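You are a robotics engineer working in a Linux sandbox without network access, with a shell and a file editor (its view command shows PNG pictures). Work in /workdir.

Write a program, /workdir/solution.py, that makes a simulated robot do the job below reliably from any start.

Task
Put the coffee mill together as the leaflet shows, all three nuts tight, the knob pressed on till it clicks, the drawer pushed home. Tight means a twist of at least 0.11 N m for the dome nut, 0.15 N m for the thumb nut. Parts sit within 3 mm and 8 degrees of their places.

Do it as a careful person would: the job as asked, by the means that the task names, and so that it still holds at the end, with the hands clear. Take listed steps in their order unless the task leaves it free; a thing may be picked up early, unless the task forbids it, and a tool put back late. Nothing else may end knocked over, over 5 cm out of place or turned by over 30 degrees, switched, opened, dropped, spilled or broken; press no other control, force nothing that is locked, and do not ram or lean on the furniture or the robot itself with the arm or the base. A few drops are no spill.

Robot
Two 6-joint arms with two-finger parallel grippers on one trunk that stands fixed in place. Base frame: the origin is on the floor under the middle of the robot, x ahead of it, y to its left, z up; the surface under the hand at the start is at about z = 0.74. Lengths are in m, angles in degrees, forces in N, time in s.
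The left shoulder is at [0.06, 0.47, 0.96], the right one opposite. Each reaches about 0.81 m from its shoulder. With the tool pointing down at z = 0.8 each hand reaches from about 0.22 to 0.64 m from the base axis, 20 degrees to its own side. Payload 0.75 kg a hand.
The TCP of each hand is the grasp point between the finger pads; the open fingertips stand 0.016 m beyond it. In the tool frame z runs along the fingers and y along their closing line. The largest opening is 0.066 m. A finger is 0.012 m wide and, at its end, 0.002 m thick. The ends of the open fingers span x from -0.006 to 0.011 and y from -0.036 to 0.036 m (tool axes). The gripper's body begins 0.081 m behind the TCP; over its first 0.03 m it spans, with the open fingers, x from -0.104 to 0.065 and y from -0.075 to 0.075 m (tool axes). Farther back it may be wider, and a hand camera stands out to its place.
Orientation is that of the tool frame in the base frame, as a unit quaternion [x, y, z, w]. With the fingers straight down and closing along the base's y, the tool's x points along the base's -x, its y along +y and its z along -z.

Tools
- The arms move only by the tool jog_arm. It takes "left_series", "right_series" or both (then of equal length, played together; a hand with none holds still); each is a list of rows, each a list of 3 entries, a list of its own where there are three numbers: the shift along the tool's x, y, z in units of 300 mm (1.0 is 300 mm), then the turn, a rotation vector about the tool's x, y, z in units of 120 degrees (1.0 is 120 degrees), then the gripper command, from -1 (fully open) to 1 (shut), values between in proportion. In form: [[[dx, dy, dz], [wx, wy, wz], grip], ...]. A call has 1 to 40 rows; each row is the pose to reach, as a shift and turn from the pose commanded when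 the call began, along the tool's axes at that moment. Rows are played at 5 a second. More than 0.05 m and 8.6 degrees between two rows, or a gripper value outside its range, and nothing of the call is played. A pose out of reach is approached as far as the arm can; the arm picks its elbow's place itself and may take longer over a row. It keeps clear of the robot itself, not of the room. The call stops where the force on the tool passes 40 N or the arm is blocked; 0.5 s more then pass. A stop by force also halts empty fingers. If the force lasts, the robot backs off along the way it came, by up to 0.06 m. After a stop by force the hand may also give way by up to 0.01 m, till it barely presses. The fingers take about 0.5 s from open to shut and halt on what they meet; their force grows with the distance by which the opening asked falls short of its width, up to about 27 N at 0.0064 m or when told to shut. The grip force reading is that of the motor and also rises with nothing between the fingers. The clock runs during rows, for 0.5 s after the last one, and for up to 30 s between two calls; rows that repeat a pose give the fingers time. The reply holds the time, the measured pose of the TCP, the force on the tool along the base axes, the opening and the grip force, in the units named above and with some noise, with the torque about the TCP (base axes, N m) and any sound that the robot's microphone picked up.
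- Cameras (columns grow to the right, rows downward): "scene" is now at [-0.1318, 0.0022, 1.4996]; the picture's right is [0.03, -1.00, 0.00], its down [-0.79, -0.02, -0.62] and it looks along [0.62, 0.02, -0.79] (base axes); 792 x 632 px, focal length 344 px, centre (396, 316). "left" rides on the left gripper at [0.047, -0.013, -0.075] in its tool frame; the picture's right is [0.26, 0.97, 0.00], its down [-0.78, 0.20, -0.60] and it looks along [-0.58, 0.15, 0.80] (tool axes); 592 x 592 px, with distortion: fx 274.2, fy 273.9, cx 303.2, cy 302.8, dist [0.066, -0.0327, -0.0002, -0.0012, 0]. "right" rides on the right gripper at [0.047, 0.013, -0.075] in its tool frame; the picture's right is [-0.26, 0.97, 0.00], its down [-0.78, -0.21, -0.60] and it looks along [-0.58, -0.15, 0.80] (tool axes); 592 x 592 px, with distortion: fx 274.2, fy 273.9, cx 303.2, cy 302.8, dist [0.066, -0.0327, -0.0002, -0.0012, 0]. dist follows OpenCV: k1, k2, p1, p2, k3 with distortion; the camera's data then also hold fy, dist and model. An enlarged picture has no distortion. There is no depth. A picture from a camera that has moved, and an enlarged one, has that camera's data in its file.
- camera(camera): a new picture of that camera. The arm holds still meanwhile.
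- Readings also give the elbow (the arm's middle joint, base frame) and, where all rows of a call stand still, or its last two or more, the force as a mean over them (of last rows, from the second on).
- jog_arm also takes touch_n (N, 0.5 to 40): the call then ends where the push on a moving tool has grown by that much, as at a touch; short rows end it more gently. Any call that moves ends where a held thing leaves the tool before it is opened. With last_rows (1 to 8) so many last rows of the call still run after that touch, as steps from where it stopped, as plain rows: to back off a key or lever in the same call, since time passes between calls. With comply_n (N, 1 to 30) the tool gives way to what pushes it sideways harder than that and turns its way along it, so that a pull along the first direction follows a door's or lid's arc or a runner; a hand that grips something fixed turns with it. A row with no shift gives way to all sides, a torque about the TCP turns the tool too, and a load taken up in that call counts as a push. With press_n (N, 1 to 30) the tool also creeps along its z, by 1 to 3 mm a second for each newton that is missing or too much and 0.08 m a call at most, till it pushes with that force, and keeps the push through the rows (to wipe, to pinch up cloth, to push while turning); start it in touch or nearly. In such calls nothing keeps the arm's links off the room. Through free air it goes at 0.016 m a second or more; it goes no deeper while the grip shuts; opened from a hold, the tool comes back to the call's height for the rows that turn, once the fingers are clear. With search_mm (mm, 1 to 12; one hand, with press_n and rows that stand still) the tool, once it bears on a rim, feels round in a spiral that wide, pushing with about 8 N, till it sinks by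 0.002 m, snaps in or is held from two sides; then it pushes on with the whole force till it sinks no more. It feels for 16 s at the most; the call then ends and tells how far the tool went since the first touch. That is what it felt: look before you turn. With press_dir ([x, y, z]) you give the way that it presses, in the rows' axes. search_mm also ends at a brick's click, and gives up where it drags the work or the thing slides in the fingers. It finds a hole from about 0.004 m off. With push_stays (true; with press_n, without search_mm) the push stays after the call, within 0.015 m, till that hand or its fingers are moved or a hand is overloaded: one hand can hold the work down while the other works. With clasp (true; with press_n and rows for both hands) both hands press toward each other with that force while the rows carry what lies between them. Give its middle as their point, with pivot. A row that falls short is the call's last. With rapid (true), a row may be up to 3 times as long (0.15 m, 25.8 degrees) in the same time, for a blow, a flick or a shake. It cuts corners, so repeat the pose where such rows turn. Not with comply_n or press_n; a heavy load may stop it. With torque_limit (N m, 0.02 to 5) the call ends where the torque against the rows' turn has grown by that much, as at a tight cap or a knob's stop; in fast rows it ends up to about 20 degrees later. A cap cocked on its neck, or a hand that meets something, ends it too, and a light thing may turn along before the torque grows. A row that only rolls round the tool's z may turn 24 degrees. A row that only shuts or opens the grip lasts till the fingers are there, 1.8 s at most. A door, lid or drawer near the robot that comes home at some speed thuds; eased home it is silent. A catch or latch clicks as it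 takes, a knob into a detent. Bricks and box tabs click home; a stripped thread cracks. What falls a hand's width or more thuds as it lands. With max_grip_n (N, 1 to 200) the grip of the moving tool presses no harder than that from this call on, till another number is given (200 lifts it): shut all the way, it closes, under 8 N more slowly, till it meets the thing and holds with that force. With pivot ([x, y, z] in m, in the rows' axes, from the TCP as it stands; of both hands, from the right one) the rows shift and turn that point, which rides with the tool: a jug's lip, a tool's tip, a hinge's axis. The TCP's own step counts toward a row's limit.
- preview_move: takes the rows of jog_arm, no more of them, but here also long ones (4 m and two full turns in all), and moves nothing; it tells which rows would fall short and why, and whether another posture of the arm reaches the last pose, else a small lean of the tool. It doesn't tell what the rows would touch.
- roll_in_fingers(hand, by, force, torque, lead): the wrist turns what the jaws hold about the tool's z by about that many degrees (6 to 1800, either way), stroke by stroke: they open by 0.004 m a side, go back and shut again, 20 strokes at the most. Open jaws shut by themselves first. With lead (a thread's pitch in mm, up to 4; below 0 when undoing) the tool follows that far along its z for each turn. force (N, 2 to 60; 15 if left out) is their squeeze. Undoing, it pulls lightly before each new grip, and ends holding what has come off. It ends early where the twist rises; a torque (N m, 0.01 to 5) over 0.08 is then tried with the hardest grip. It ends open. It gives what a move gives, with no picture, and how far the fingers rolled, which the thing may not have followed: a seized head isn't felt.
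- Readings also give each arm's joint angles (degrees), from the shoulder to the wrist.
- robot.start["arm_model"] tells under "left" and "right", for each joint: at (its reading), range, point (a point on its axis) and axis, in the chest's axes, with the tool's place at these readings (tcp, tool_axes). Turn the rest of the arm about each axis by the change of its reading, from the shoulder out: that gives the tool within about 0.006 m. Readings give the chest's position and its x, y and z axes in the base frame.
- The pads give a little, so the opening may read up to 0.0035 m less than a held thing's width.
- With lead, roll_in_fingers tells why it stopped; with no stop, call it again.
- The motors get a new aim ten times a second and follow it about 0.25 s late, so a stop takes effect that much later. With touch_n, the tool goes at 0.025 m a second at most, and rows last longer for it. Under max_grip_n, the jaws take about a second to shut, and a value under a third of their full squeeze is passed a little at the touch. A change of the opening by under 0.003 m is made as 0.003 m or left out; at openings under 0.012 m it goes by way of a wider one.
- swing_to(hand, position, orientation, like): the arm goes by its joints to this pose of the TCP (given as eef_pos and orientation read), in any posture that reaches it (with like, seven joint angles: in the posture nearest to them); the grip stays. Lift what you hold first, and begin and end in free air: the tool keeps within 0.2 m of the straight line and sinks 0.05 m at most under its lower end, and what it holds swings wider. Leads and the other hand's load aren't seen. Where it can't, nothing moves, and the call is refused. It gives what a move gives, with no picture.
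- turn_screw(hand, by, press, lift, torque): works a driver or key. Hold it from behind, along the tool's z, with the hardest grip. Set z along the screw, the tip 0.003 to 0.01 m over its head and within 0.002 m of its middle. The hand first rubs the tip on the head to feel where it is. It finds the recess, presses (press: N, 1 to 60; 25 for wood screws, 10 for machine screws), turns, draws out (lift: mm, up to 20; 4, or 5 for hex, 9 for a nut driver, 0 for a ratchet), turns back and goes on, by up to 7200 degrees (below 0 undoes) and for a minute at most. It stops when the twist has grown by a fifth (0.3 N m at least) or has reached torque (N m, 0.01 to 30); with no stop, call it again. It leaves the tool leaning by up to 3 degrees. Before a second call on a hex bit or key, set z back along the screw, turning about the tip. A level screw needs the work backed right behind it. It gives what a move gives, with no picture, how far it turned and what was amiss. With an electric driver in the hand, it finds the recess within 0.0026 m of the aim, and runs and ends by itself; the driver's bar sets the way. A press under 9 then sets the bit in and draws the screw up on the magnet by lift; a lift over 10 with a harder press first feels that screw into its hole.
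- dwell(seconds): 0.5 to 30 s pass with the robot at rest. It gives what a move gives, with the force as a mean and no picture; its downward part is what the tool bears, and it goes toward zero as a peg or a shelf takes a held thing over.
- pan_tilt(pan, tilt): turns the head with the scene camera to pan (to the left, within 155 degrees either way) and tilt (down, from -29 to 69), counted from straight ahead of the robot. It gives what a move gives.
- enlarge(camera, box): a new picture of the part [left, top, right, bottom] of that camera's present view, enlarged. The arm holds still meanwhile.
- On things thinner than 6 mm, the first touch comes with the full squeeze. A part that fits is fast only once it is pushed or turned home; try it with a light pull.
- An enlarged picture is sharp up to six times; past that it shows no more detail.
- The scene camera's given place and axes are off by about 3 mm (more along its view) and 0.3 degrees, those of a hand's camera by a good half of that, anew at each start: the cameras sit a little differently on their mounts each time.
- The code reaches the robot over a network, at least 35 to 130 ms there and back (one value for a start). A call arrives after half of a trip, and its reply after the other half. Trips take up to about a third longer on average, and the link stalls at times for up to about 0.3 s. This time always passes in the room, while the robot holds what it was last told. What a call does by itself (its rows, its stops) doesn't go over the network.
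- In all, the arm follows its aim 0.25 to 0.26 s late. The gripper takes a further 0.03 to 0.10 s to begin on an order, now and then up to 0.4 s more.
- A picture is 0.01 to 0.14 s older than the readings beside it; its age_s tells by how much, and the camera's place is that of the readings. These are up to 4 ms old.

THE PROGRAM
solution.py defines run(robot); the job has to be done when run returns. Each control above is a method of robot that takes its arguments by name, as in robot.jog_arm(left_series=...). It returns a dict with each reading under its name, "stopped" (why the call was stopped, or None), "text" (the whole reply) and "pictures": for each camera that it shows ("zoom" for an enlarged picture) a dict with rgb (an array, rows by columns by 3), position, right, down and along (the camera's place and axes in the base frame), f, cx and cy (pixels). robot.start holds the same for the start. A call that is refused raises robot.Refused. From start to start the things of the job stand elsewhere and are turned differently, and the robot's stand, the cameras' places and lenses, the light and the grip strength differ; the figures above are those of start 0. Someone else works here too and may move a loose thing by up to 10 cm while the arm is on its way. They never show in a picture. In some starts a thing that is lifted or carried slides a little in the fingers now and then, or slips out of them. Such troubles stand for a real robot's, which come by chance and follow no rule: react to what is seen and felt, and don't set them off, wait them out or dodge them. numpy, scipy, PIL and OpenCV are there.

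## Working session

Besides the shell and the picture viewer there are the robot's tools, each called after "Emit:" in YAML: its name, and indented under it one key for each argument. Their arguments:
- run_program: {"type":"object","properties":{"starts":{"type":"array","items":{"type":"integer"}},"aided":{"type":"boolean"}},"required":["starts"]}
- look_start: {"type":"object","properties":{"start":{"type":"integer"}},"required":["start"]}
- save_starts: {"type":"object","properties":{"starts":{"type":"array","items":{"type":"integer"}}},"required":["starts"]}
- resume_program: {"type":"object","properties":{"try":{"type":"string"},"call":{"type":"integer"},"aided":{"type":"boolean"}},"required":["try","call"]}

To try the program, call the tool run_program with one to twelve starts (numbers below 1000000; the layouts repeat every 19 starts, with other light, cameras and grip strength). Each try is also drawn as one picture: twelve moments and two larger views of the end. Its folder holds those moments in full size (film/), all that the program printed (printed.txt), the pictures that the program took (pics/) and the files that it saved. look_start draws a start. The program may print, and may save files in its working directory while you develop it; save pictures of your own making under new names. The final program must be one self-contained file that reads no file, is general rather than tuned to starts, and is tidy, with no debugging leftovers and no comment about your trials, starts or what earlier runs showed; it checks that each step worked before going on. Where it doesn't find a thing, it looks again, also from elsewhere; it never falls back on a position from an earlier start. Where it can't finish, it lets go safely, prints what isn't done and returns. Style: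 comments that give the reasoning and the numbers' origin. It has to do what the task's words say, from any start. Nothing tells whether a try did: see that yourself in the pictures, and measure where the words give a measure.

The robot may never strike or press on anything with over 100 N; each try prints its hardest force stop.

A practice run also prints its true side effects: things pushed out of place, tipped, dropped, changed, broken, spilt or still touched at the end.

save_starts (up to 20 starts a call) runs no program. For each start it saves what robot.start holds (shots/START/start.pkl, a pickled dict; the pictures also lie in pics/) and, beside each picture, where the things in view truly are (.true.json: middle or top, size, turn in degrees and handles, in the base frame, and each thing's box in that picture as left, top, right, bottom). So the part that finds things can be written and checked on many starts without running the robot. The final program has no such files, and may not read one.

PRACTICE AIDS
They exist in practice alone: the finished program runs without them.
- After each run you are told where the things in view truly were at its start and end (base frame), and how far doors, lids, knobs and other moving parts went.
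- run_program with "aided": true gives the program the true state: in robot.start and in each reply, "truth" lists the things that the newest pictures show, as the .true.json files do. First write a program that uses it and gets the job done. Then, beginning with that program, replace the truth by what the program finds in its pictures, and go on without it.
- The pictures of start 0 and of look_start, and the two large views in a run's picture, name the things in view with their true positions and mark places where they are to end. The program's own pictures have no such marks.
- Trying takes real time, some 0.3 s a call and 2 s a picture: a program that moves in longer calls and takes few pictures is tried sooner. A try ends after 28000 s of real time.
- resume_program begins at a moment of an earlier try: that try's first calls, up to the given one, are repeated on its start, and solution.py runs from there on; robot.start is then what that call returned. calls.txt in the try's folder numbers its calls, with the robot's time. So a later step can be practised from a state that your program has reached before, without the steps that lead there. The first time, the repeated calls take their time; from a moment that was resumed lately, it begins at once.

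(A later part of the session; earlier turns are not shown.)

View /workdir/runs/054_start80/film.png

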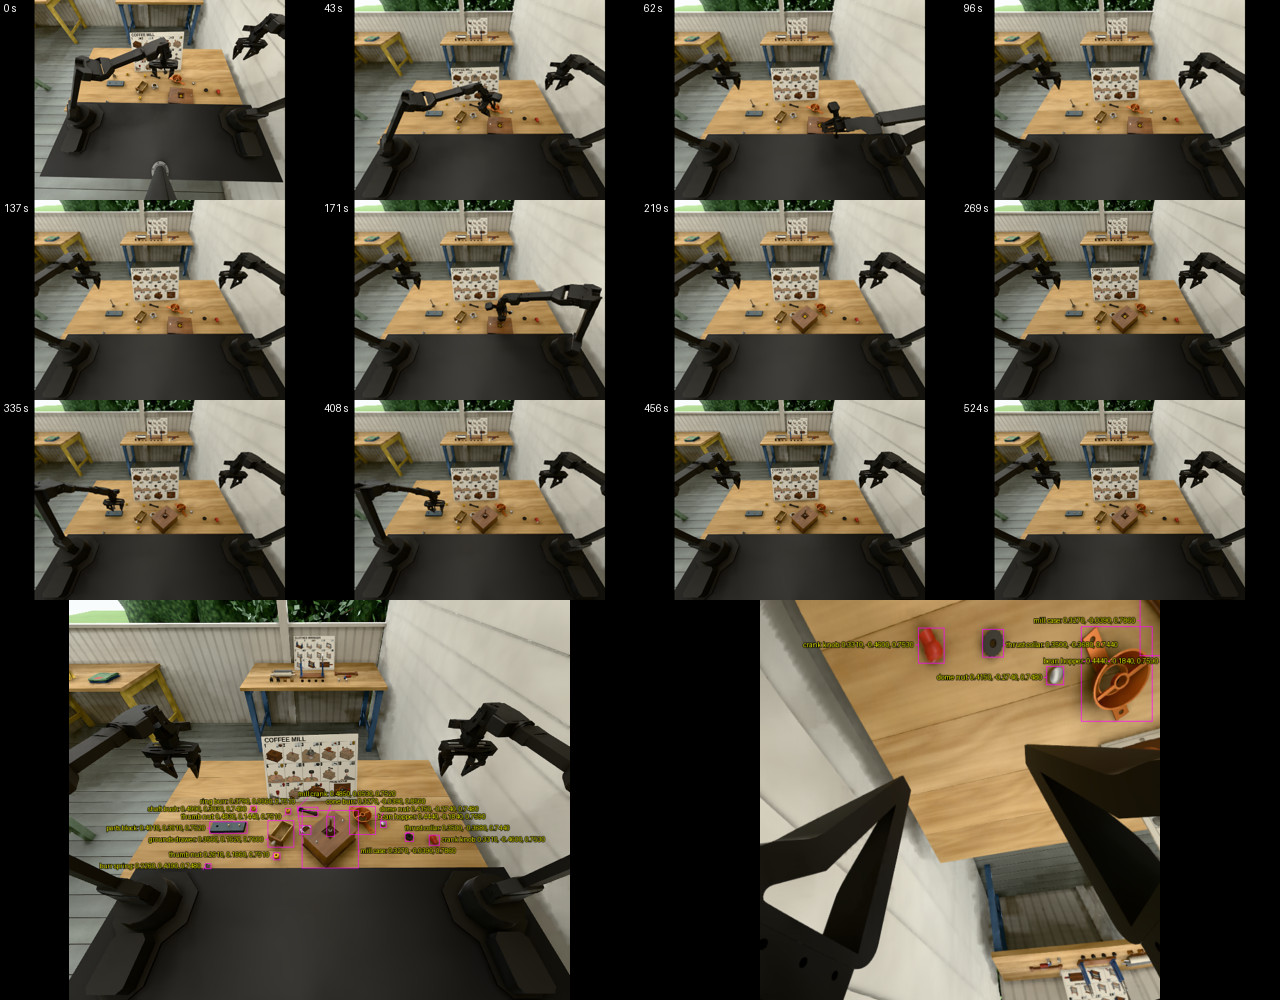

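```bash
cd /workdir; cat src/i_spot.py; cat src/g_survey.py
```

```text
# ---------------------------------------------------------------- the work spot

LEAD_IN = 0.035  # how far above the first touch a part is measured and lined up
# A thumb nut's fingers pass the hopper only within this turn of closing across the ear, camera outward.
THUMB_AZIMUTHS, THUMB_STROKE, DOME_STROKE = np.array([-6, 0, 6]) * DEG, 33 * DEG, 44 * DEG
DRAWER_HOME = shift(0, -0.062, 0.01)  # in the case's frame
DRAWER_DEPTH, DRAWER_LEFT, DRAWER_RUN_UP = 0.0865, 0.04, 0.022  # its box; what the push does of that; the way before the mouth
DRAWER_GRIPS = grips((0, 24, 27), 56.6, (90,), (28, 34, 40))  # leaning back so as to clear the hopper; the camera faces the case
# The open fingertips on the drawer's front, each side of its knob, with the hand leaning away from the case.
DRAWER_PUSHES = grips((0, -7.4, 18), 20, (90,), (36, 42, 48), TIPS - (5 * MM, 0, 0))
KNOB_PRESSES = grips((0, 0, 34), 0, tilts=(0, 15), pad=TIPS)


def nut_tools(x, z, turns):
    """Upright tool poses at a place in the case's frame, with the camera outward and turned from there."""
    return np.array([standing(x, 0, z, turn + np.pi * (x > 0)) @ spin(y=np.pi) for turn in turns])


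def stroke_effort(arm, tools, stroke):
    """The mean effort of strokes to both sides of each tool pose. The last joint cannot go on past its end."""
    effort = np.mean([Hands.effort(arm, tools @ spin(z=way * stroke), LEAD_IN) for way in (-1, 0, 1)], 0)
    return np.where(np.abs(arm.links.inverse(tools)[..., 5]) + stroke < np.pi, effort, np.inf)


def least_effort(arm, cases, *stages):
    """For each pose of the case, the mean effort over the stages with the best of the tool poses that each lists."""
    return np.mean([Hands.effort(arm, cases[:, None] @ tools, LEAD_IN) for tools in stages], 0).min(1)


def drawer_slant(arm, cases):
    """The share of the drawer's way that runs away from an arm's shoulder, for any array of the case's poses.
    It is taken at the wrist, which is 0.19 m before the case's middle while the drawer goes in."""
    outward = (cases @ shift(y=-0.19))[..., :2, 3] - arm.links.shoulder[:2]
    return (outward * cases[..., :2, 1]).sum(-1) / np.linalg.norm(outward, axis=-1)


def drawer_effort(arm, cases):
    """How hard an arm finds it to put the drawer in and push it home. That is done by a swing of the waist."""
    holds, pushes = (DRAWER_HOME @ np.array([grip.tool for grip in grips]) for grips in (DRAWER_GRIPS, DRAWER_PUSHES))
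    return (least_effort(arm, cases, shift(y=-DRAWER_DEPTH - DRAWER_RUN_UP) @ holds, shift(y=-DRAWER_LEFT) @ holds)
            + least_effort(arm, cases, shift(y=-DRAWER_LEFT - 0.02) @ pushes, pushes) / 2 + (drawer_slant(arm, cases) / 0.18) ** 2)


def level(goal, p):
    """The pose p slid over the table to the place and yaw of goal."""
    return nudged(p, np.r_[goal[:2, 3] - p[:2, 3], 0, 0, 0, wrap(yaw_of(goal) - yaw_of(p))])


class WorkSpot:
    """The arms reach down only onto a small part of the table, so the case is brought there first."""

    def __init__(self, hands):
        self.hands, self.bench, self.survey = hands, hands.bench, hands.survey
        self.case = self.bench.the(CASE)

    def costs(self, spots):
        """How hard the job is with the case at each of the spots. The nuts need the hand upright;
        the other parts should be in reach of both hands."""
        def strokes(cases, x, z, turns, stroke):
            return np.min([stroke_effort(arm, cases[:, None] @ nut_tools(x, z, turns), stroke) for arm in arms], (0, 2))

        arms = self.bench.arms
        costs = sum(strokes(spots, x, 0.111, THUMB_AZIMUTHS, THUMB_STROKE) for x in (-0.07, 0.07))
        # The strokes on the far thumb nut shuffle the case outward, by up to 25 mm.
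        costs += sum(strokes(shift(x) @ spots, 0, 0.185, np.arange(0, 360, 30) * DEG, DOME_STROKE) for x in (0, 0.025)) / 2
        # The opening had best face the hand that reaches the drawer: the finished mill hinders a handover.
        drawer = self.bench.the(DRAWER).local
        tools = (np.eye(4) if drawer is None else drawer) @ np.array([grip.tool for grip in DRAWER.grips])
        costs += np.min([drawer_effort(arm, spots) + min(Hands.effort(arm, tools, HOVER).min() / 3, 4) for arm in arms], 0)
        small = shift(z=0.176) @ np.array([grip.tool for grip in SPRING.grips])
        return costs + sum(np.minimum(least_effort(arm, spots, small), 3) for arm in arms)

    def runway_free(self, spot):
        """Whether the drawer can be lined up before the case without moving what is not the mill's."""
        drawer = spot @ DRAWER_HOME @ shift(y=-DRAWER_DEPTH - DRAWER_RUN_UP)
        fixed = [thing.piece for thing in self.bench.placed if not thing.kind.grips]
        return gap_between([(DRAWER.shape, drawer), (HAND, drawer @ DRAWER_GRIPS[0].tool)], fixed, 0.015) >= 0.015

    def sweep(self, goal):
        """Poses of the case as it is slid, with some more for the 15 degrees that it lags in a turn."""
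        lag = spin(z=np.clip(-offset(self.case.pose, goal)[5], -15 * DEG, 15 * DEG))
        return [(CASE.shape, p @ turn) for p in between(self.case.pose, goal, 6) for turn in (np.eye(4), lag)]

    def in_the_way(self, goal):
        sweep = self.sweep(goal)
        return [thing for thing in self.bench.placed if thing is not self.case and (
            gap_between([thing.piece], sweep[-2:-1], 0.03) < 0.03 or gap_between([thing.piece], sweep, 0.015) < 0.015)]

    @staticmethod
    def grown(spot, thing):
        """The tall parts that will be on the case at a spot by the time that a thing is needed."""
        count = 0 if thing.kind is CONE else 3 if thing.kind in (KNOB, DRAWER) else 2
        return [(kind.shape, spot @ shift(z=z)) for kind, z in ((CONE, 0.06), (HOPPER, 0.08), (CRANK, 0.152))[:count]]

    def make_room(self):
        """Move the parts away that no hand could get at once the mill has grown beside them."""
        for thing in self.bench.placed:
            if thing.kind.grips and thing is not self.case and norm(offset(thing.pose, self.case.pose)[:2]) < 0.28:
                grown = self.grown(self.case.pose, thing)
                target = Target([thing.pose], grips=thing.kind.grips_at(thing.pose), shun=grown + [self.case.piece])
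                if self.hands.plan(thing, None, target, 4, alone=True) is None and self.hands.plan(thing, None, target._replace(shun=()), 4, alone=True):
                    self.hands.set_aside(thing, shun=grown)

    def slide_plan(self, goal):
        """A grip with which one arm can slide the case all the way to goal, or None."""
        here = self.case.pose
        plan = self.hands.plan(self.case, here, Target([goal]), alone=True)
        if plan is not None:
            overshoot = spin(z=np.clip(offset(here, goal)[5], -20 * DEG, 20 * DEG))
            tools = np.array([here, *between(here, goal, 8), goal @ overshoot]) @ plan.grip.tool
            postures = plan.arm.links.inverse(tools)
            if np.isfinite(plan.arm.strain(tools)).all() and np.abs(np.diff(postures, axis=0)).max() < 90 * DEG:
                return plan
        return None

    def choose(self, slack):
        """How to slide the case next, and what is in the way; None if it stands within slack of the best."""
        def on_table(spot, margin):
            return self.survey.on_table(carry(spot, CASE.shape.corners), margin).all()

        here = self.case.pose
        spots = [standing(x, y, TABLE, (end + yaw) * DEG) for x in np.arange(0.3, 0.43, 0.02) for y in np.arange(-0.15, 0.151, 0.03)
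                 for end in (0, 180) for yaw in range(-45, 46, 15)]
        spots = np.array([spot for spot in spots if on_table(spot, 0.003) and self.runway_free(spot)])
        # The case will miss its spot by about 5 mm and 4 degrees.
        costs = np.mean([self.costs(shift(y=aside * MM) @ spots @ spin(z=turn * DEG)) for aside, turn in product((-5, 5), (-4, 4))], 0)
        if self.costs(here[None])[0] < costs.min() + slack and self.runway_free(here):
            return None
        costs += [3 * norm(step[:3]) + 0.4 * norm(step[3:]) for step in (offset(here, spot) for spot in spots)]
        # Where no arm can do it in one go, the case goes part of the way first.
        for share in ([1] * 6, [1, 1, 1, 0, 0, 0.5], [1, 1, 1, 0, 0, 0], [0.5] * 6):
            choices = []
            for index in np.argsort(costs)[:40]:
                if costs[index] > min([costs.min() + 2.5] + [cost for cost, *_ in choices]):
                    break
                goal = nudged(here, offset(here, spots[index]) * share)
                plan = self.slide_plan(goal)
                if plan is not None and on_table(goal, -0.015):
                    blockers = self.in_the_way(goal)
                    if all(thing.kind.grips for thing in blockers):
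                        choices.append((costs[index] + 0.7 * len(blockers), plan, blockers))
            if choices:
                return min(choices, key=lambda choice: choice[0])[1:]
        raise Trouble("no arm can move the case within reach")

    def place_case(self):
        """Slide the case to the work spot. It is too heavy to be lifted."""
        case = self.case
        for count in range(6):
            self.bench.face_case()
            choice = self.choose(1.5 + 0.7 * count)
            if choice is None:
                return self.make_room()
            plan, blockers = choice
            print('slide', plan.arm.side, plan.goal[:3, 3] / MM, yaw_of(plan.goal) / DEG, [t.kind.name for t in blockers])  # dev
            for thing in blockers:
                self.hands.set_aside(thing, self.sweep(plan.goal), self.grown(plan.goal, thing))
            self.hands.pick(case, plan)
            lag = np.zeros(2)
            for _ in range(3):
                # The case turns less than the hand, and the hand trails its command. Both are made up for.
                plan.arm.line(shift(*lag) @ level(plan.goal, case.pose) @ inv(case.local), 0.06)
                if self.bench.measure([self.bench.snap(plan.arm)], [Doubt(case, 2, (1, 1, 8), PAD)])[case] < 0.5:
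                    raise Trouble("the case slipped from the jaws")
                miss = offset(case.pose, plan.goal)
                print('slid', miss[:2] / MM, round(miss[5] / DEG))  # dev
                if abs(miss[5]) < 4 * DEG and norm(miss[:2]) < 10 * MM:
                    break
                lag = np.clip(lag + 0.6 * miss[:2], -0.012, 0.012)
            self.hands.release(case)
            case.local = standing(*case.local[:2, 3], TABLE, yaw_of(case.local))
            self.hands.close_look(plan.arm, case, 5)
        raise Trouble("the case does not get within reach")


# ---------------------------------------------------------------- finding things

class Survey:
    """Finds the table, and on it the things whose place is not known."""

    # Large things come first: what they cover is then no longer mistaken for a small thing.
    ROUNDS = ((LEAFLET,), (CASE,), (HOPPER, BLOCK), (DRAWER, KNOB, RING, CRANK),
              (COLLAR, DOME_NUT, SPRING, BUSH, THUMB_NUT, THUMB_NUT), (CONE,))

    def __init__(self, bench):
        self.bench, self.edges, self.refuted = bench, None, []
        self.eye = np.array(bench.robot.start["pictures"]["scene"]["position"])
        bench.things = [Thing(kind) for kinds in self.ROUNDS for kind in kinds]

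    def on_table(self, points, margin):
        """Which of the points are over the table, by at least margin."""
        return (points[..., :2] @ self.edges[:, :2].T + self.edges[:, 2] < -margin).all(-1)

    def scene(self):
        """The table as the scene camera sees it, pieced together from four times enlarged tiles."""
        robot = self.bench.robot
        whole = Picture(robot.camera(camera="scene")["pictures"]["scene"])
        pixels = whole.pixels(carry(inv(whole.pose), list(product((0.18, 0.8), (-0.6, 0.7), (TABLE, TABLE + 0.1)))))
        low, high, tile = np.maximum(pixels.min(0), 0), np.minimum(pixels.max(0), whole.size), whole.size // 4
        count = np.ceil((high - low) / tile).astype(int)
        first = np.clip((low + high - count * tile) // 2, 0, whole.size - count * tile).astype(int)
        tiles = []
        for row, column in np.ndindex(*count[::-1]):
            (left, top), (right, bottom) = first + tile * (column, row), first + tile * (column + 1, row + 1)
            part = robot.enlarge(camera="scene", box=[int(n) for n in (left, top, right, bottom)])["pictures"]["zoom"]
            # Each tile is exposed by itself, so its brighter half is matched to the whole picture.
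            small = cv2.resize(part["rgb"], tuple(tile), interpolation=cv2.INTER_AREA) + 1.0
            gains = (whole.rgb[top:bottom, left:right] + 1.0) / small
            gain = np.median(gains[small.sum(2) >= np.median(small.sum(2))], 0)
            tiles.append({**part, "rgb": np.clip(part["rgb"] * gain, 0, 255).astype(np.uint8)})
        rows = [np.hstack([part["rgb"] for part in tiles[n:n + count[0]]]) for n in range(0, len(tiles), count[0])]
        return Picture({**tiles[0], "rgb": np.vstack(rows)})

    def find_table(self, picture):
        """The table's outline is the hull of the largest stretch of wood."""
        cell = 4 * MM
        wood = (picture.from_above(picture.colours()["wood"], TABLE, cell) > 0.5).astype(np.uint8)
        count, labels, stats, _ = cv2.connectedComponentsWithStats(cv2.morphologyEx(
            cv2.morphologyEx(wood, cv2.MORPH_CLOSE, np.ones((3, 3))), cv2.MORPH_OPEN, np.ones((7, 7))))
        if count < 2:
            raise Trouble("the table is not to be seen")
        self.edges = ConvexHull(np.argwhere(labels == 1 + stats[1:, cv2.CC_STAT_AREA].argmax()) * cell + FIELD[0]).equations

    @staticmethod
    def on_top(top, points):
        return (np.abs(carry(inv(top.pose), points)[..., :2]) < top.kind.shape.high[:2] + 2 * MM).all(-1)

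    def perches(self, thing):
        """Where else a thing may be that was taken to be on the table: on a top, in the same line of sight."""
        sight = self.eye - carry(thing.pose, thing.kind.mark)
        for top in self.bench.placed:
            rise = TABLE + TOPS.get(top.kind, 0) - thing.corners[:, 2].min()
            place = shift(*sight * rise / sight[2]) @ thing.pose
            if top is not thing and rise > 8 * MM and self.on_top(top, carry(place, thing.kind.shape.middle)):
                yield place

    def spots(self, picture, mask, kind, height, top):
        """The few places where a kind's mark may be: peaks of a mask at that height."""
        cell = max(kind.patch / 6, 1.5 * MM)
        share = cv2.GaussianBlur(picture.from_above(mask, TABLE + height, cell), (0, 0), 0.7 * kind.patch / cell)
        peaks = (share > 0.06) & (share >= cv2.dilate(share, np.ones((9, 9))))
        places = (np.argwhere(peaks) * cell + FIELD[0])[np.argsort(-share[peaks])]
        places = np.c_[places, np.full(len(places), TABLE + height)]
        places = places[self.on_top(top, places) if top else self.on_table(places, 0.012)]
        if kind.grips:
            # The parts are within the arms' reach.
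            places = places[np.any([np.linalg.norm(places - arm.links.shoulder, axis=1) < 0.83 for arm in self.bench.arms], 0)]
        places = places[:40]
        return [place for n, place in enumerate(places) if all(norm(place - p) > kind.patch for p in places[:n])][:12 if kind is CONE else 6]

    @staticmethod
    def rough(picture, kind, rest, spot):
        """The best pose with the mark near spot, by trying all turns and shifts in a small picture."""
        shape = kind.shape
        part = picture.around(spot, shape.radius + norm(kind.mark - shape.middle), 70)
        back, rest = inv(part.pose), shift(*-carry(rest, kind.mark)) @ rest
        rates = np.array([part.pixels(carry(back, spot + step)) - part.pixels(carry(back, spot)) for step in np.eye(3)[:2] * MM])
        reach = (0.9 * kind.patch + 3 * MM) / MM
        steps = np.array(list(product(np.linspace(-reach, reach, 15), repeat=2)))
        period = kind.period if lean_of(rest) < DEG or lean_of(rest) > 179 * DEG else 2 * np.pi
        found = []
        # The leaflet faces the robot.
        for yaw in np.arange(-150, -29, 5) * DEG if kind is LEAFLET else np.arange(0, max(period, DEG), 10 * DEG):
            at = standing(*spot, yaw) @ rest
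            sight = Sight(part, shape, lambda x, at=at: back @ at)
            sight.sample(NONE, 90)
            scores = sight.likeness(NONE, 4, steps @ rates)
            found.append((scores.max(), shift(*steps[scores.argmax()] * MM) @ at))
        return max(found, key=lambda guess: guess[0])

    def fine(self, picture, kind, guess):
        """Fit a guess. Tells how well the edges then agree, and the pose."""
        middle = carry(guess, kind.shape.middle)
        part = picture.around(middle, kind.shape.radius, 150)
        back = inv(part.pose)
        doubt = Doubt(Thing(kind, guess), np.array([1, 1, 0]) * (1 + 0.04 * kind.shape.radius / MM), (0, 0, 4), middle)
        screens = [(shape, lambda x, at=back @ at: at, MM) for shape, at in self.bench.obstacles() + picture.fingers]
        sight, whole = (Sight(part, kind.shape, lambda x: back @ doubt.local(x), s) for s in (screens, []))
        x = refine([sight], search([sight], np.zeros(3), np.diag(doubt.spread), 900), doubt.spread, (3, 2, 1.5))[0]
        sight.sample(x, 10 ** 4)
        whole.sample(x, 10 ** 4)
        # What is mostly hidden counts for less, and so does what leaves clear edges unexplained.
        shown = min(len(sight.points) / max(0.6 * len(whole.points), 1), 1)
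        drawn = np.zeros(part.rgb.shape[:2], np.uint8)
        drawn[tuple(np.rint(part.pixels(carry(sight.place(x), sight.points))).astype(int).T[::-1])] = 1
        edges = part.edge_maps(0).max(0) ** 4 * cv2.dilate(part.covered([(kind.shape, doubt.local(x))]), np.ones((13, 13)))
        explained = (edges * cv2.dilate(drawn, np.ones((5, 5)))).sum() / (edges.sum() + 1e-6)
        return sight.likeness(x, 0)[0] * shown * (0.5 + 0.5 * explained), doubt.local(x)

    def find(self, picture, rounds=ROUNDS + ROUNDS[3:], top=None, former=()):
        """Seek in a picture all things whose place is not known: on the table, or on a top. former lists
        the kinds and poses of things that have been seen before."""
        def others():
            return [thing.piece for thing in self.bench.placed if thing is not top]

        colours, floor = picture.colours(), TOPS[top.kind] if top else 0
        for kinds in rounds:
            missing = [thing for thing in self.bench.things if thing.local is None and thing.kind in kinds]
            if not missing:
                continue
            free, found = cv2.dilate(picture.covered(others() + picture.fingers), np.ones((9, 9))) == 0, []
            if top:
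                # A top is plain, so whatever differs from it is a candidate.
                free &= picture.covered([top.piece]) > 0
                if not free.any():
                    return
                colours = dict.fromkeys(colours, np.abs(picture.rgb - np.median(picture.rgb[free], 0)).sum(2) > 50)
            for kind in {thing.kind for thing in missing}:
                guesses = [self.rough(picture, kind, rest, spot) for rest in kind.rests for spot in self.spots(
                    picture, colours[kind.colour] & free, kind, floor + carry(rest, kind.mark)[2], top)]
                guesses += [(np.inf, at) for sort, at in former if sort is kind]
                for _, guess in sorted(guesses, key=lambda guess: -guess[0])[:10]:
                    score, place = self.fine(picture, kind, guess)
                    # Parts mostly stand upright, and a place that a close look has refuted is less likely.
                    score -= 0.04 * (lean_of(place) > 30 * DEG and kind is not KNOB) + 0.1 * sum(
                        sort is kind and norm(offset(at, place)[:3]) < 0.015 for sort, at in self.refuted)
                    if kind is LEAFLET:
                        # Unlike the grey floor boards, it stands on the table and hides the wood behind it.
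                        score -= colours["wood"][picture.covered([(kind.shape, place)]) > 0].mean() + ~self.on_table(place[:3, 3], 0.03)
                    found.append((score, kind, place))
            for score, kind, place in sorted(found, key=lambda f: -f[0]):
                thing = next((thing for thing in missing if thing.kind is kind and thing.local is None), None)
                self.rated(score, kind, place, thing)  # dev
                middle = carry(place, [kind.shape.middle])
                taken = any(shape.distance(carry(inv(at), middle), 1) < 4 * MM for shape, at in others())
                # True fits score 0.4 to 0.8 and false ones under 0.3. The leaflet's print, and the parts on
                # the case, are edges that go unexplained; but nothing else is as large as these two.
                if thing and not taken and score > {LEAFLET: 0.1, CASE: 0.21}.get(kind, 0.32):
                    thing.local = place

    @property
    def missing(self):
        return [thing for thing in self.bench.things if thing.local is None]

    def overview(self):
        """Forget where the loose things were, and find them anew with the scene camera."""
        bench, case = self.bench, self.bench.the(CASE)
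        for arm in bench.arms:
            bench.park(arm)
        bench.tell(bench.robot.pan_tilt(pan=0, tilt=48))
        picture = self.scene()
        if self.edges is None:
            self.find_table(picture)
        loose = {thing: thing.local for thing in bench.placed if thing.parent is None and thing.kind.grips}
        riders = [thing for thing in bench.things if thing is not case and thing.rides_on(case)]
        bench.things = [thing for thing in bench.things if thing not in riders]
        for thing in loose:
            thing.local = None
        former = [(thing.kind, inv(bench.scene_error) @ at) for thing, at in loose.items()]
        self.find(picture, self.ROUNDS[:2], former=former)
        bench.things += riders
        if case in loose:
            # The mill may hide much of the case, and it looks the same from both ends.
            flips = [loose[case]] if case.local is None else [case.local, case.local @ spin(z=np.pi)]
            case.local = min(flips, key=lambda flip: abs(offset(flip, loose[case])[5]))
        if case.local is None:
            raise Trouble("the case is not to be seen")
        bench.see_opening(picture)
        self.find(picture, former=former)
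        for thing in loose.keys() & set(self.missing):
            # What is merely hidden now still is where it was.
            if bench.shown(picture, thing.kind.shape, loose[thing]) < 0.7:
                thing.local = loose[thing]
        for thing in bench.placed:
            if thing.parent is None and (thing not in loose or thing.local is not loose[thing]) and thing.kind.grips:
                thing.local = bench.scene_error @ thing.local

    def look_closer(self):
        """Seek what is still missing with the hand cameras: in the blind spots, then on the tops."""
        bench = self.bench
        tops = [(top.pose[:3, 3] + UP * TOPS[top.kind], top) for top in bench.placed if top.kind in TOPS]
        for point, top in [(point, None) for point in self.blind_spots()] + tops:
            for arm in sorted(bench.arms, key=lambda arm: norm(arm.links.shoulder - point)):
                tool = bench.viewpoint(arm, point, 0.2, tilt=5 * DEG) if any(t.kind.grips for t in self.missing) else None
                if tool is not None:
                    bench.travel(arm, tool)
                    self.find(bench.snap(arm), top=top)

    def blind_spots(self):
        """Where the scene camera cannot look: behind the taller things, and at the foot of the platform."""
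        eye = self.eye
        tops = [carry(thing.pose, thing.kind.shape.middle * [1, 1, 0]) + UP * height for thing in self.bench.placed
                for kind, height in ((CASE, 0.11), (HOPPER, 0.05), (DRAWER, 0.05)) if thing.kind is kind and thing.parent is None]
        return [eye + (top - eye) * (eye[2] - TABLE) / (eye[2] - top[2]) for top in tops] + [
            np.array([0.24, y, TABLE]) for y in (0.35, 0.1, -0.1, -0.35)]
```

```bash
cd /workdir; cat dev/lf2.py; ls dev; ls runs/054_start80/pics | head -40; grep -n "LEAFLET" src/*.py; sed -n '/def leaflet/,/^$/p' src/d_parts.py; sed -n '/^BLOCK/,$p' src/d_parts.py; sed -n '/def colours/,/^$/p;/def from_above/,/^$/p' src/c_vision.py; grep -n "^FIELD" src/*.py
```

```text
from lf import *
import builtins,time; print=builtins.print
runs=[r for r in sorted(glob.glob('/workdir/runs/0[345]*_start*')) if os.path.exists(r+'/pics/007_scene.png') and os.path.exists(r+'/pics/015_zoom.png')]
k=int(sys.argv[1])
class B: pass
for run in runs[::-1][k::2]:
    m,w=mosaic(run)
    b=Bench.__new__(Bench); b.arms=[]; b.robot=B(); b.robot.start={'pictures':{'scene':{'position':w.pose[:3,3]}}}
    for s in (1,-1):
        a=B(); a.links=B(); a.links.shoulder=np.array([.06,.47*s,.96]); b.arms.append(a)
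    s=Survey(b); s.find_table(m); R=[]
    Survey.rated=lambda self,score,kind,place,thing:R.append((score,kind,place))
    s.find(m,s.ROUNDS[:2]); T=truths(run); out=[]
    for kind in (LEAFLET,CASE):
        t=[t for t in T if t.kind is kind]
        if not t: out.append(' '.join(f'{sc:.2f}@{p[0,3]:.2f},{p[1,3]:.2f},{yaw_of(p)/DEG:.0f}' for sc,kk,p in [r for r in R if r[1] is kind][:3])); continue
        d=[(sc,norm(p[:2,3]-t[0].pose[:2,3])) for sc,kk,p in R if kk is kind]
        out.append(f"{kind.name} true {max([sc for sc,e in d if e<.03],default=-9):.2f} false {max([sc for sc,e in d if e>=.03],default=-9):.2f}")
    print(run.split('/')[-1],*out,flush=True)
base.py
bias.py
blob.py
build.sh
caseP.pkl
cm.py
cs.py
d1.py
d2.py
drift.py
dry.sh
e1.py
e2.py
e3.py
e4.py
e5.pkl
e5.py
e6.py
e7.py
e8.py
e9.py
ed.py
f1.pkl
f1.py
f2.py
f3.py
f4.pkl
f4.py
f5.py
f6.py
f7.py
f8.py
f9.py
g1.py
g2.py
h1.py
h2.py
hooks.py
i1.py
lf.py
lf2.py
lg.sh
m.py
m0.png
m1.png
mont.py
old
p1.py
resume.py
rf.py
st.py
sv.py
t.py
t1.py
t_cap.py
t_drawer.py
t_full.py
tidy.sh
viz.py
x1.py
x2.py
x3.py
x4.py
x5.py
x6.py
x7.py
x_common.py
yaws.py
z0.pkl
000_left.json
000_left.png
000_right.json
000_right.png
000_scene.json
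000_scene.png
006_scene.json
006_scene.png
007_zoom.json
007_zoom.png
008_zoom.json
008_zoom.png
009_zoom.json
009_zoom.png
010_zoom.json
010_zoom.png
011_zoom.json
011_zoom.png
012_zoom.json
012_zoom.png
013_zoom.json
013_zoom.png
014_zoom.json
014_zoom.png
017_left.json
017_left.png
019_left.json
019_left.png
022_left.json
022_left.png
026_right.json
026_right.png
029_right.json
029_right.png
032_right.json
032_right.png
034_right.json
034_right.png
037_right.json
037_right.png
src/d_parts.py:156:LEAFLET = Kind("leaflet", Shape(4).loop((-210, -97, 1), (210, -97, 1), (210, 44, 263), (-210, 44, 263))
src/g_survey.py:9:    ROUNDS = ((LEAFLET,), (CASE,), (HOPPER, BLOCK), (DRAWER, KNOB, RING, CRANK),
src/g_survey.py:90:        for yaw in np.arange(-150, -29, 5) * DEG if kind is LEAFLET else np.arange(0, max(period, DEG), 10 * DEG):
src/g_survey.py:144:                    if kind is LEAFLET:
src/g_survey.py:155:                if thing and not taken and score > {LEAFLET: 0.1, CASE: 0.21}.get(kind, 0.32):
BLOCK = Kind("parts block", Shape(1.5).box(-70, 70, -24, 24, 0, 15).block(-58, 58, -4, 4, 15, 24), 180, ("grey", 35, (0, 0, 15)))
LEAFLET = Kind("leaflet", Shape(4).loop((-210, -97, 1), (210, -97, 1), (210, 44, 263), (-210, 44, 263))
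               .solid([(x, *yz) for x in (-210, 210) for yz in ((-97, 0), (44, 263), (96, 0))]), 360, ("grey", 110, (0, -25, 130)))
TOPS = {BLOCK: 0.016, CASE: 0.08}  # the heights of the flat tops on which a small part may stand instead of the table
    def colours(self):
        """A mask for each of the parts' colours. The light is evened out on the table's wood first.
        Hues are in degrees; the limits lie between those that the materials show."""
        def split(rgb):
            hue, saturation, value = cv2.split(cv2.cvtColor(rgb, cv2.COLOR_RGB2HSV))
            return (hue + 60) % 360 - 60, saturation, value

    def from_above(self, mask, height, cell):
        """A mask as it maps onto a level plane, in cells of that size; rows count along x from FIELD's corner."""
        plane = (inv(self.pose) @ shift(*FIELD[0], height))[:3, [1, 0, 3]] * [cell, cell, 1]
        lens = np.array([[self.f, 0, self.centre[0]], [0, self.f, self.centre[1]], [0, 0, 1]])
        size = tuple(int(n) for n in np.ptp(FIELD, axis=0)[::-1] / cell)
        flat = cv2.warpPerspective(mask.astype(np.float32), lens @ plane, size, flags=cv2.INTER_LINEAR | cv2.WARP_INVERSE_MAP)
        return flat * (plane[2, 0] * np.arange(size[0]) + plane[2, 1] * np.arange(size[1])[:, None] + plane[2, 2] > 0.02)

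src/c_vision.py:5:FIELD = np.array([[0.15, -0.7], [1.0, 0.8]])  # corners of the area in which things are sought
```

```bash
cd /workdir; cat src/g_survey.py; cat dev/lf.py; cat dev/lf2.py; ls runs/054_start80 runs/054_start80/pics | head -60
```

```text
# ---------------------------------------------------------------- finding things

class Survey:
    """Finds the table, and on it the things whose place is not known."""

    # Large things come first: what they cover is then no longer mistaken for a small thing.
    ROUNDS = ((LEAFLET,), (CASE,), (HOPPER, BLOCK), (DRAWER, KNOB, RING, CRANK),
              (COLLAR, DOME_NUT, SPRING, BUSH, THUMB_NUT, THUMB_NUT), (CONE,))

    def __init__(self, bench):
        self.bench, self.edges, self.refuted = bench, None, []
        self.eye = np.array(bench.robot.start["pictures"]["scene"]["position"])
        bench.things = [Thing(kind) for kinds in self.ROUNDS for kind in kinds]

    def on_table(self, points, margin):
        """Which of the points are over the table, by at least margin."""
        return (points[..., :2] @ self.edges[:, :2].T + self.edges[:, 2] < -margin).all(-1)

    def scene(self):
        """The table as the scene camera sees it, pieced together from four times enlarged tiles."""
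        robot = self.bench.robot
        whole = Picture(robot.camera(camera="scene")["pictures"]["scene"])
        pixels = whole.pixels(carry(inv(whole.pose), list(product((0.18, 0.8), (-0.6, 0.7), (TABLE, TABLE + 0.1)))))
        low, high, tile = np.maximum(pixels.min(0), 0), np.minimum(pixels.max(0), whole.size), whole.size // 4
        count = np.ceil((high - low) / tile).astype(int)
        first = np.clip((low + high - count * tile) // 2, 0, whole.size - count * tile).astype(int)
        tiles = []
        for row, column in np.ndindex(*count[::-1]):
            (left, top), (right, bottom) = first + tile * (column, row), first + tile * (column + 1, row + 1)
            part = robot.enlarge(camera="scene", box=[int(n) for n in (left, top, right, bottom)])["pictures"]["zoom"]
            # Each tile is exposed by itself, so its brighter half is matched to the whole picture.
            small = cv2.resize(part["rgb"], tuple(tile), interpolation=cv2.INTER_AREA) + 1.0
            gains = (whole.rgb[top:bottom, left:right] + 1.0) / small
            gain = np.median(gains[small.sum(2) >= np.median(small.sum(2))], 0)
            tiles.append({**part, "rgb": np.clip(part["rgb"] * gain, 0, 255).astype(np.uint8)})
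        rows = [np.hstack([part["rgb"] for part in tiles[n:n + count[0]]]) for n in range(0, len(tiles), count[0])]
        return Picture({**tiles[0], "rgb": np.vstack(rows)})

    def find_table(self, picture):
        """The table's outline is the hull of the largest stretch of wood."""
        cell = 4 * MM
        wood = (picture.from_above(picture.colours()["wood"], TABLE, cell) > 0.5).astype(np.uint8)
        count, labels, stats, _ = cv2.connectedComponentsWithStats(cv2.morphologyEx(
            cv2.morphologyEx(wood, cv2.MORPH_CLOSE, np.ones((3, 3))), cv2.MORPH_OPEN, np.ones((7, 7))))
        if count < 2:
            raise Trouble("the table is not to be seen")
        self.edges = ConvexHull(np.argwhere(labels == 1 + stats[1:, cv2.CC_STAT_AREA].argmax()) * cell + FIELD[0]).equations

    @staticmethod
    def on_top(top, points):
        return (np.abs(carry(inv(top.pose), points)[..., :2]) < top.kind.shape.high[:2] + 2 * MM).all(-1)

    def perches(self, thing):
        """Where else a thing may be that was taken to be on the table: on a top, in the same line of sight."""
        sight = self.eye - carry(thing.pose, thing.kind.mark)
        for top in self.bench.placed:
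            rise = TABLE + TOPS.get(top.kind, 0) - thing.corners[:, 2].min()
            place = shift(*sight * rise / sight[2]) @ thing.pose
            if top is not thing and rise > 8 * MM and self.on_top(top, carry(place, thing.kind.shape.middle)):
                yield place

    def spots(self, picture, mask, kind, height, top):
        """The few places where a kind's mark may be: peaks of a mask at that height."""
        cell = max(kind.patch / 6, 1.5 * MM)
        share = cv2.GaussianBlur(picture.from_above(mask, TABLE + height, cell), (0, 0), 0.7 * kind.patch / cell)
        peaks = (share > 0.06) & (share >= cv2.dilate(share, np.ones((9, 9))))
        places = (np.argwhere(peaks) * cell + FIELD[0])[np.argsort(-share[peaks])]
        places = np.c_[places, np.full(len(places), TABLE + height)]
        places = places[self.on_top(top, places) if top else self.on_table(places, 0.012)]
        if kind.grips:
            # The parts are within the arms' reach.
            places = places[np.any([np.linalg.norm(places - arm.links.shoulder, axis=1) < 0.83 for arm in self.bench.arms], 0)]
        places = places[:40]
        return [place for n, place in enumerate(places) if all(norm(place - p) > kind.patch for p in places[:n])][:12 if kind is CONE else 6]

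    @staticmethod
    def rough(picture, kind, rest, spot):
        """The best pose with the mark near spot, by trying all turns and shifts in a small picture."""
        shape = kind.shape
        part = picture.around(spot, shape.radius + norm(kind.mark - shape.middle), 70)
        back, rest = inv(part.pose), shift(*-carry(rest, kind.mark)) @ rest
        rates = np.array([part.pixels(carry(back, spot + step)) - part.pixels(carry(back, spot)) for step in np.eye(3)[:2] * MM])
        reach = (0.9 * kind.patch + 3 * MM) / MM
        steps = np.array(list(product(np.linspace(-reach, reach, 15), repeat=2)))
        period = kind.period if lean_of(rest) < DEG or lean_of(rest) > 179 * DEG else 2 * np.pi
        found = []
        # The leaflet faces the robot.
        for yaw in np.arange(-150, -29, 5) * DEG if kind is LEAFLET else np.arange(0, max(period, DEG), 10 * DEG):
            at = standing(*spot, yaw) @ rest
            sight = Sight(part, shape, lambda x, at=at: back @ at)
            sight.sample(NONE, 90)
            scores = sight.likeness(NONE, 4, steps @ rates)
            found.append((scores.max(), shift(*steps[scores.argmax()] * MM) @ at))
        return max(found, key=lambda guess: guess[0])

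    def fine(self, picture, kind, guess):
        """Fit a guess. Tells how well the edges then agree, and the pose."""
        middle = carry(guess, kind.shape.middle)
        part = picture.around(middle, kind.shape.radius, 150)
        back = inv(part.pose)
        doubt = Doubt(Thing(kind, guess), np.array([1, 1, 0]) * (1 + 0.04 * kind.shape.radius / MM), (0, 0, 4), middle)
        screens = [(shape, lambda x, at=back @ at: at, MM) for shape, at in self.bench.obstacles() + picture.fingers]
        sight, whole = (Sight(part, kind.shape, lambda x: back @ doubt.local(x), s) for s in (screens, []))
        x = refine([sight], search([sight], np.zeros(3), np.diag(doubt.spread), 900), doubt.spread, (3, 2, 1.5))[0]
        sight.sample(x, 10 ** 4)
        whole.sample(x, 10 ** 4)
        # What is mostly hidden counts for less, and so does what leaves clear edges unexplained.
        shown = min(len(sight.points) / max(0.6 * len(whole.points), 1), 1)
        drawn = np.zeros(part.rgb.shape[:2], np.uint8)
        drawn[tuple(np.rint(part.pixels(carry(sight.place(x), sight.points))).astype(int).T[::-1])] = 1
        edges = part.edge_maps(0).max(0) ** 4 * cv2.dilate(part.covered([(kind.shape, doubt.local(x))]), np.ones((13, 13)))
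        explained = (edges * cv2.dilate(drawn, np.ones((5, 5)))).sum() / (edges.sum() + 1e-6)
        return sight.likeness(x, 0)[0] * shown * (0.5 + 0.5 * explained), doubt.local(x)

    def find(self, picture, rounds=ROUNDS + ROUNDS[3:], top=None, former=()):
        """Seek in a picture all things whose place is not known: on the table, or on a top. former lists
        the kinds and poses of things that have been seen before."""
        def others():
            return [thing.piece for thing in self.bench.placed if thing is not top]

        colours, floor = picture.colours(), TOPS[top.kind] if top else 0
        for kinds in rounds:
            missing = [thing for thing in self.bench.things if thing.local is None and thing.kind in kinds]
            if not missing:
                continue
            free, found = cv2.dilate(picture.covered(others() + picture.fingers), np.ones((9, 9))) == 0, []
            if top:
                # A top is plain, so whatever differs from it is a candidate.
                free &= picture.covered([top.piece]) > 0
                if not free.any():
                    return
                colours = dict.fromkeys(colours, np.abs(picture.rgb - np.median(picture.rgb[free], 0)).sum(2) > 50)
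            for kind in {thing.kind for thing in missing}:
                guesses = [self.rough(picture, kind, rest, spot) for rest in kind.rests for spot in self.spots(
                    picture, colours[kind.colour] & free, kind, floor + carry(rest, kind.mark)[2], top)]
                guesses += [(np.inf, at) for sort, at in former if sort is kind]
                for _, guess in sorted(guesses, key=lambda guess: -guess[0])[:10]:
                    score, place = self.fine(picture, kind, guess)
                    # Parts mostly stand upright, and a place that a close look has refuted is less likely.
                    score -= 0.04 * (lean_of(place) > 30 * DEG and kind is not KNOB) + 0.1 * sum(
                        sort is kind and norm(offset(at, place)[:3]) < 0.015 for sort, at in self.refuted)
                    if kind is LEAFLET:
                        # Unlike the grey floor boards, it stands on the table and hides the wood behind it.
                        score -= colours["wood"][picture.covered([(kind.shape, place)]) > 0].mean() + ~self.on_table(place[:3, 3], 0.03)
                    found.append((score, kind, place))
            for score, kind, place in sorted(found, key=lambda f: -f[0]):
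                thing = next((thing for thing in missing if thing.kind is kind and thing.local is None), None)
                self.rated(score, kind, place, thing)  # dev
                middle = carry(place, [kind.shape.middle])
                taken = any(shape.distance(carry(inv(at), middle), 1) < 4 * MM for shape, at in others())
                # True fits score 0.4 to 0.8 and false ones under 0.3. The leaflet's print, and the parts on
                # the case, are edges that go unexplained; but nothing else is as large as these two.
                if thing and not taken and score > {LEAFLET: 0.1, CASE: 0.21}.get(kind, 0.32):
                    thing.local = place

    @property
    def missing(self):
        return [thing for thing in self.bench.things if thing.local is None]

    def overview(self):
        """Forget where the loose things were, and find them anew with the scene camera."""
        bench, case = self.bench, self.bench.the(CASE)
        for arm in bench.arms:
            bench.park(arm)
        bench.tell(bench.robot.pan_tilt(pan=0, tilt=48))
        picture = self.scene()
        if self.edges is None:
            self.find_table(picture)
        loose = {thing: thing.local for thing in bench.placed if thing.parent is None and thing.kind.grips}
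        riders = [thing for thing in bench.things if thing is not case and thing.rides_on(case)]
        bench.things = [thing for thing in bench.things if thing not in riders]
        for thing in loose:
            thing.local = None
        former = [(thing.kind, inv(bench.scene_error) @ at) for thing, at in loose.items()]
        self.find(picture, self.ROUNDS[:2], former=former)
        bench.things += riders
        if case in loose:
            # The mill may hide much of the case, and it looks the same from both ends.
            flips = [loose[case]] if case.local is None else [case.local, case.local @ spin(z=np.pi)]
            case.local = min(flips, key=lambda flip: abs(offset(flip, loose[case])[5]))
        if case.local is None:
            raise Trouble("the case is not to be seen")
        bench.see_opening(picture)
        self.find(picture, former=former)
        for thing in loose.keys() & set(self.missing):
            # What is merely hidden now still is where it was.
            if bench.shown(picture, thing.kind.shape, loose[thing]) < 0.7:
                thing.local = loose[thing]
        for thing in bench.placed:
            if thing.parent is None and (thing not in loose or thing.local is not loose[thing]) and thing.kind.grips:
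                thing.local = bench.scene_error @ thing.local

    def look_closer(self):
        """Seek what is still missing with the hand cameras: in the blind spots, then on the tops."""
        bench = self.bench
        tops = [(top.pose[:3, 3] + UP * TOPS[top.kind], top) for top in bench.placed if top.kind in TOPS]
        for point, top in [(point, None) for point in self.blind_spots()] + tops:
            for arm in sorted(bench.arms, key=lambda arm: norm(arm.links.shoulder - point)):
                tool = bench.viewpoint(arm, point, 0.2, tilt=5 * DEG) if any(t.kind.grips for t in self.missing) else None
                if tool is not None:
                    bench.travel(arm, tool)
                    self.find(bench.snap(arm), top=top)

    def blind_spots(self):
        """Where the scene camera cannot look: behind the taller things, and at the foot of the platform."""
        eye = self.eye
        tops = [carry(thing.pose, thing.kind.shape.middle * [1, 1, 0]) + UP * height for thing in self.bench.placed
                for kind, height in ((CASE, 0.11), (HOPPER, 0.05), (DRAWER, 0.05)) if thing.kind is kind and thing.parent is None]
        return [eye + (top - eye) * (eye[2] - TABLE) / (eye[2] - top[2]) for top in tops] + [
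            np.array([0.24, y, TABLE]) for y in (0.35, 0.1, -0.1, -0.35)]
from sv import *
import builtins; print=builtins.print
def mosaic(run):
    whole=data(run+'/pics/'+sorted(f for f in os.listdir(run+'/pics') if f.endswith('scene.json'))[1]); tiles=[data(f) for f in sorted(glob.glob(run+'/pics/*zoom.json'))[:8]]
    out=[]
    for t in tiles:
        x,y=int(round(whole['cx']-t['cx']/4)),int(round(whole['cy']-t['cy']/4))
        small=cv2.resize(t['rgb'],None,fx=.25,fy=.25,interpolation=cv2.INTER_AREA).astype(float); ref=whole['rgb'][y:y+158,x:x+198]
        gain=np.median(((ref+1.)/(small+1)).reshape(-1,3)[small.mean(2).ravel()>=np.median(small.mean(2))],0)
        out.append(np.clip(t['rgb']*gain,0,255).astype(np.uint8))
    return Picture({**tiles[0],'rgb':np.vstack([np.hstack(out[:4]),np.hstack(out[4:])])}),Picture(whole)
if __name__=='__main__':
    m,w=mosaic('/workdir/runs/050_start43')
    g=m.colours()['grey']
    a=cv2.resize(m.rgb,None,fx=.4,fy=.4,interpolation=cv2.INTER_AREA); b=cv2.resize(np.uint8(g)*255,None,fx=.4,fy=.4,interpolation=cv2.INTER_AREA)
    im=np.vstack([a,np.dstack([b]*3)]); im=np.hstack([im,np.pad(w.rgb,((0,im.shape[0]-632),(0,0),(0,0)))])
    cv2.imwrite('/tmp/m.png',im[...,::-1])
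from lf import *
import builtins,time; print=builtins.print
runs=[r for r in sorted(glob.glob('/workdir/runs/0[345]*_start*')) if os.path.exists(r+'/pics/007_scene.png') and os.path.exists(r+'/pics/015_zoom.png')]
k=int(sys.argv[1])
class B: pass
for run in runs[::-1][k::2]:
    m,w=mosaic(run)
    b=Bench.__new__(Bench); b.arms=[]; b.robot=B(); b.robot.start={'pictures':{'scene':{'position':w.pose[:3,3]}}}
    for s in (1,-1):
        a=B(); a.links=B(); a.links.shoulder=np.array([.06,.47*s,.96]); b.arms.append(a)
    s=Survey(b); s.find_table(m); R=[]
    Survey.rated=lambda self,score,kind,place,thing:R.append((score,kind,place))
    s.find(m,s.ROUNDS[:2]); T=truths(run); out=[]
    for kind in (LEAFLET,CASE):
        t=[t for t in T if t.kind is kind]
        if not t: out.append(' '.join(f'{sc:.2f}@{p[0,3]:.2f},{p[1,3]:.2f},{yaw_of(p)/DEG:.0f}' for sc,kk,p in [r for r in R if r[1] is kind][:3])); continue
        d=[(sc,norm(p[:2,3]-t[0].pose[:2,3])) for sc,kk,p in R if kk is kind]
        out.append(f"{kind.name} true {max([sc for sc,e in d if e<.03],default=-9):.2f} false {max([sc for sc,e in d if e>=.03],default=-9):.2f}")
    print(run.split('/')[-1],*out,flush=True)
runs/054_start80:
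calls.txt
film
film.png
fit001.pkl
fit002.pkl
fit003.pkl
fit004.pkl
fit005.pkl
fit006.pkl
fit007.pkl
fit008.pkl
fit009.pkl
fit010.pkl
fit011.pkl
fit012.pkl
fit013.pkl
fit014.pkl
fit015.pkl
fit016.pkl
fit017.pkl
fit018.pkl
fit019.pkl
fit020.pkl
fit021.pkl
fit022.pkl
fit023.pkl
fit024.pkl
fit025.pkl
fit026.pkl
fit027.pkl
fit028.pkl
fit029.pkl
fit030.pkl
fit031.pkl
fit032.pkl
fit033.pkl
fit034.pkl
fit035.pkl
fit036.pkl
log.txt
ov001_case.jpg
ov002_case.jpg
ov003_case.jpg
ov004_case.jpg
ov005_case.jpg
ov006_case.jpg
ov007_case.jpg
ov008_hopper.jpg
ov009_hopper.jpg
ov010_hopper.jpg
ov011_hopper.jpg
ov012_case.jpg
ov013_case.jpg
ov014_case.jpg
ov015_case.jpg
ov016_cone.jpg
ov017_cone.jpg
ov018_cone.jpg
ov019_cone.jpg
```

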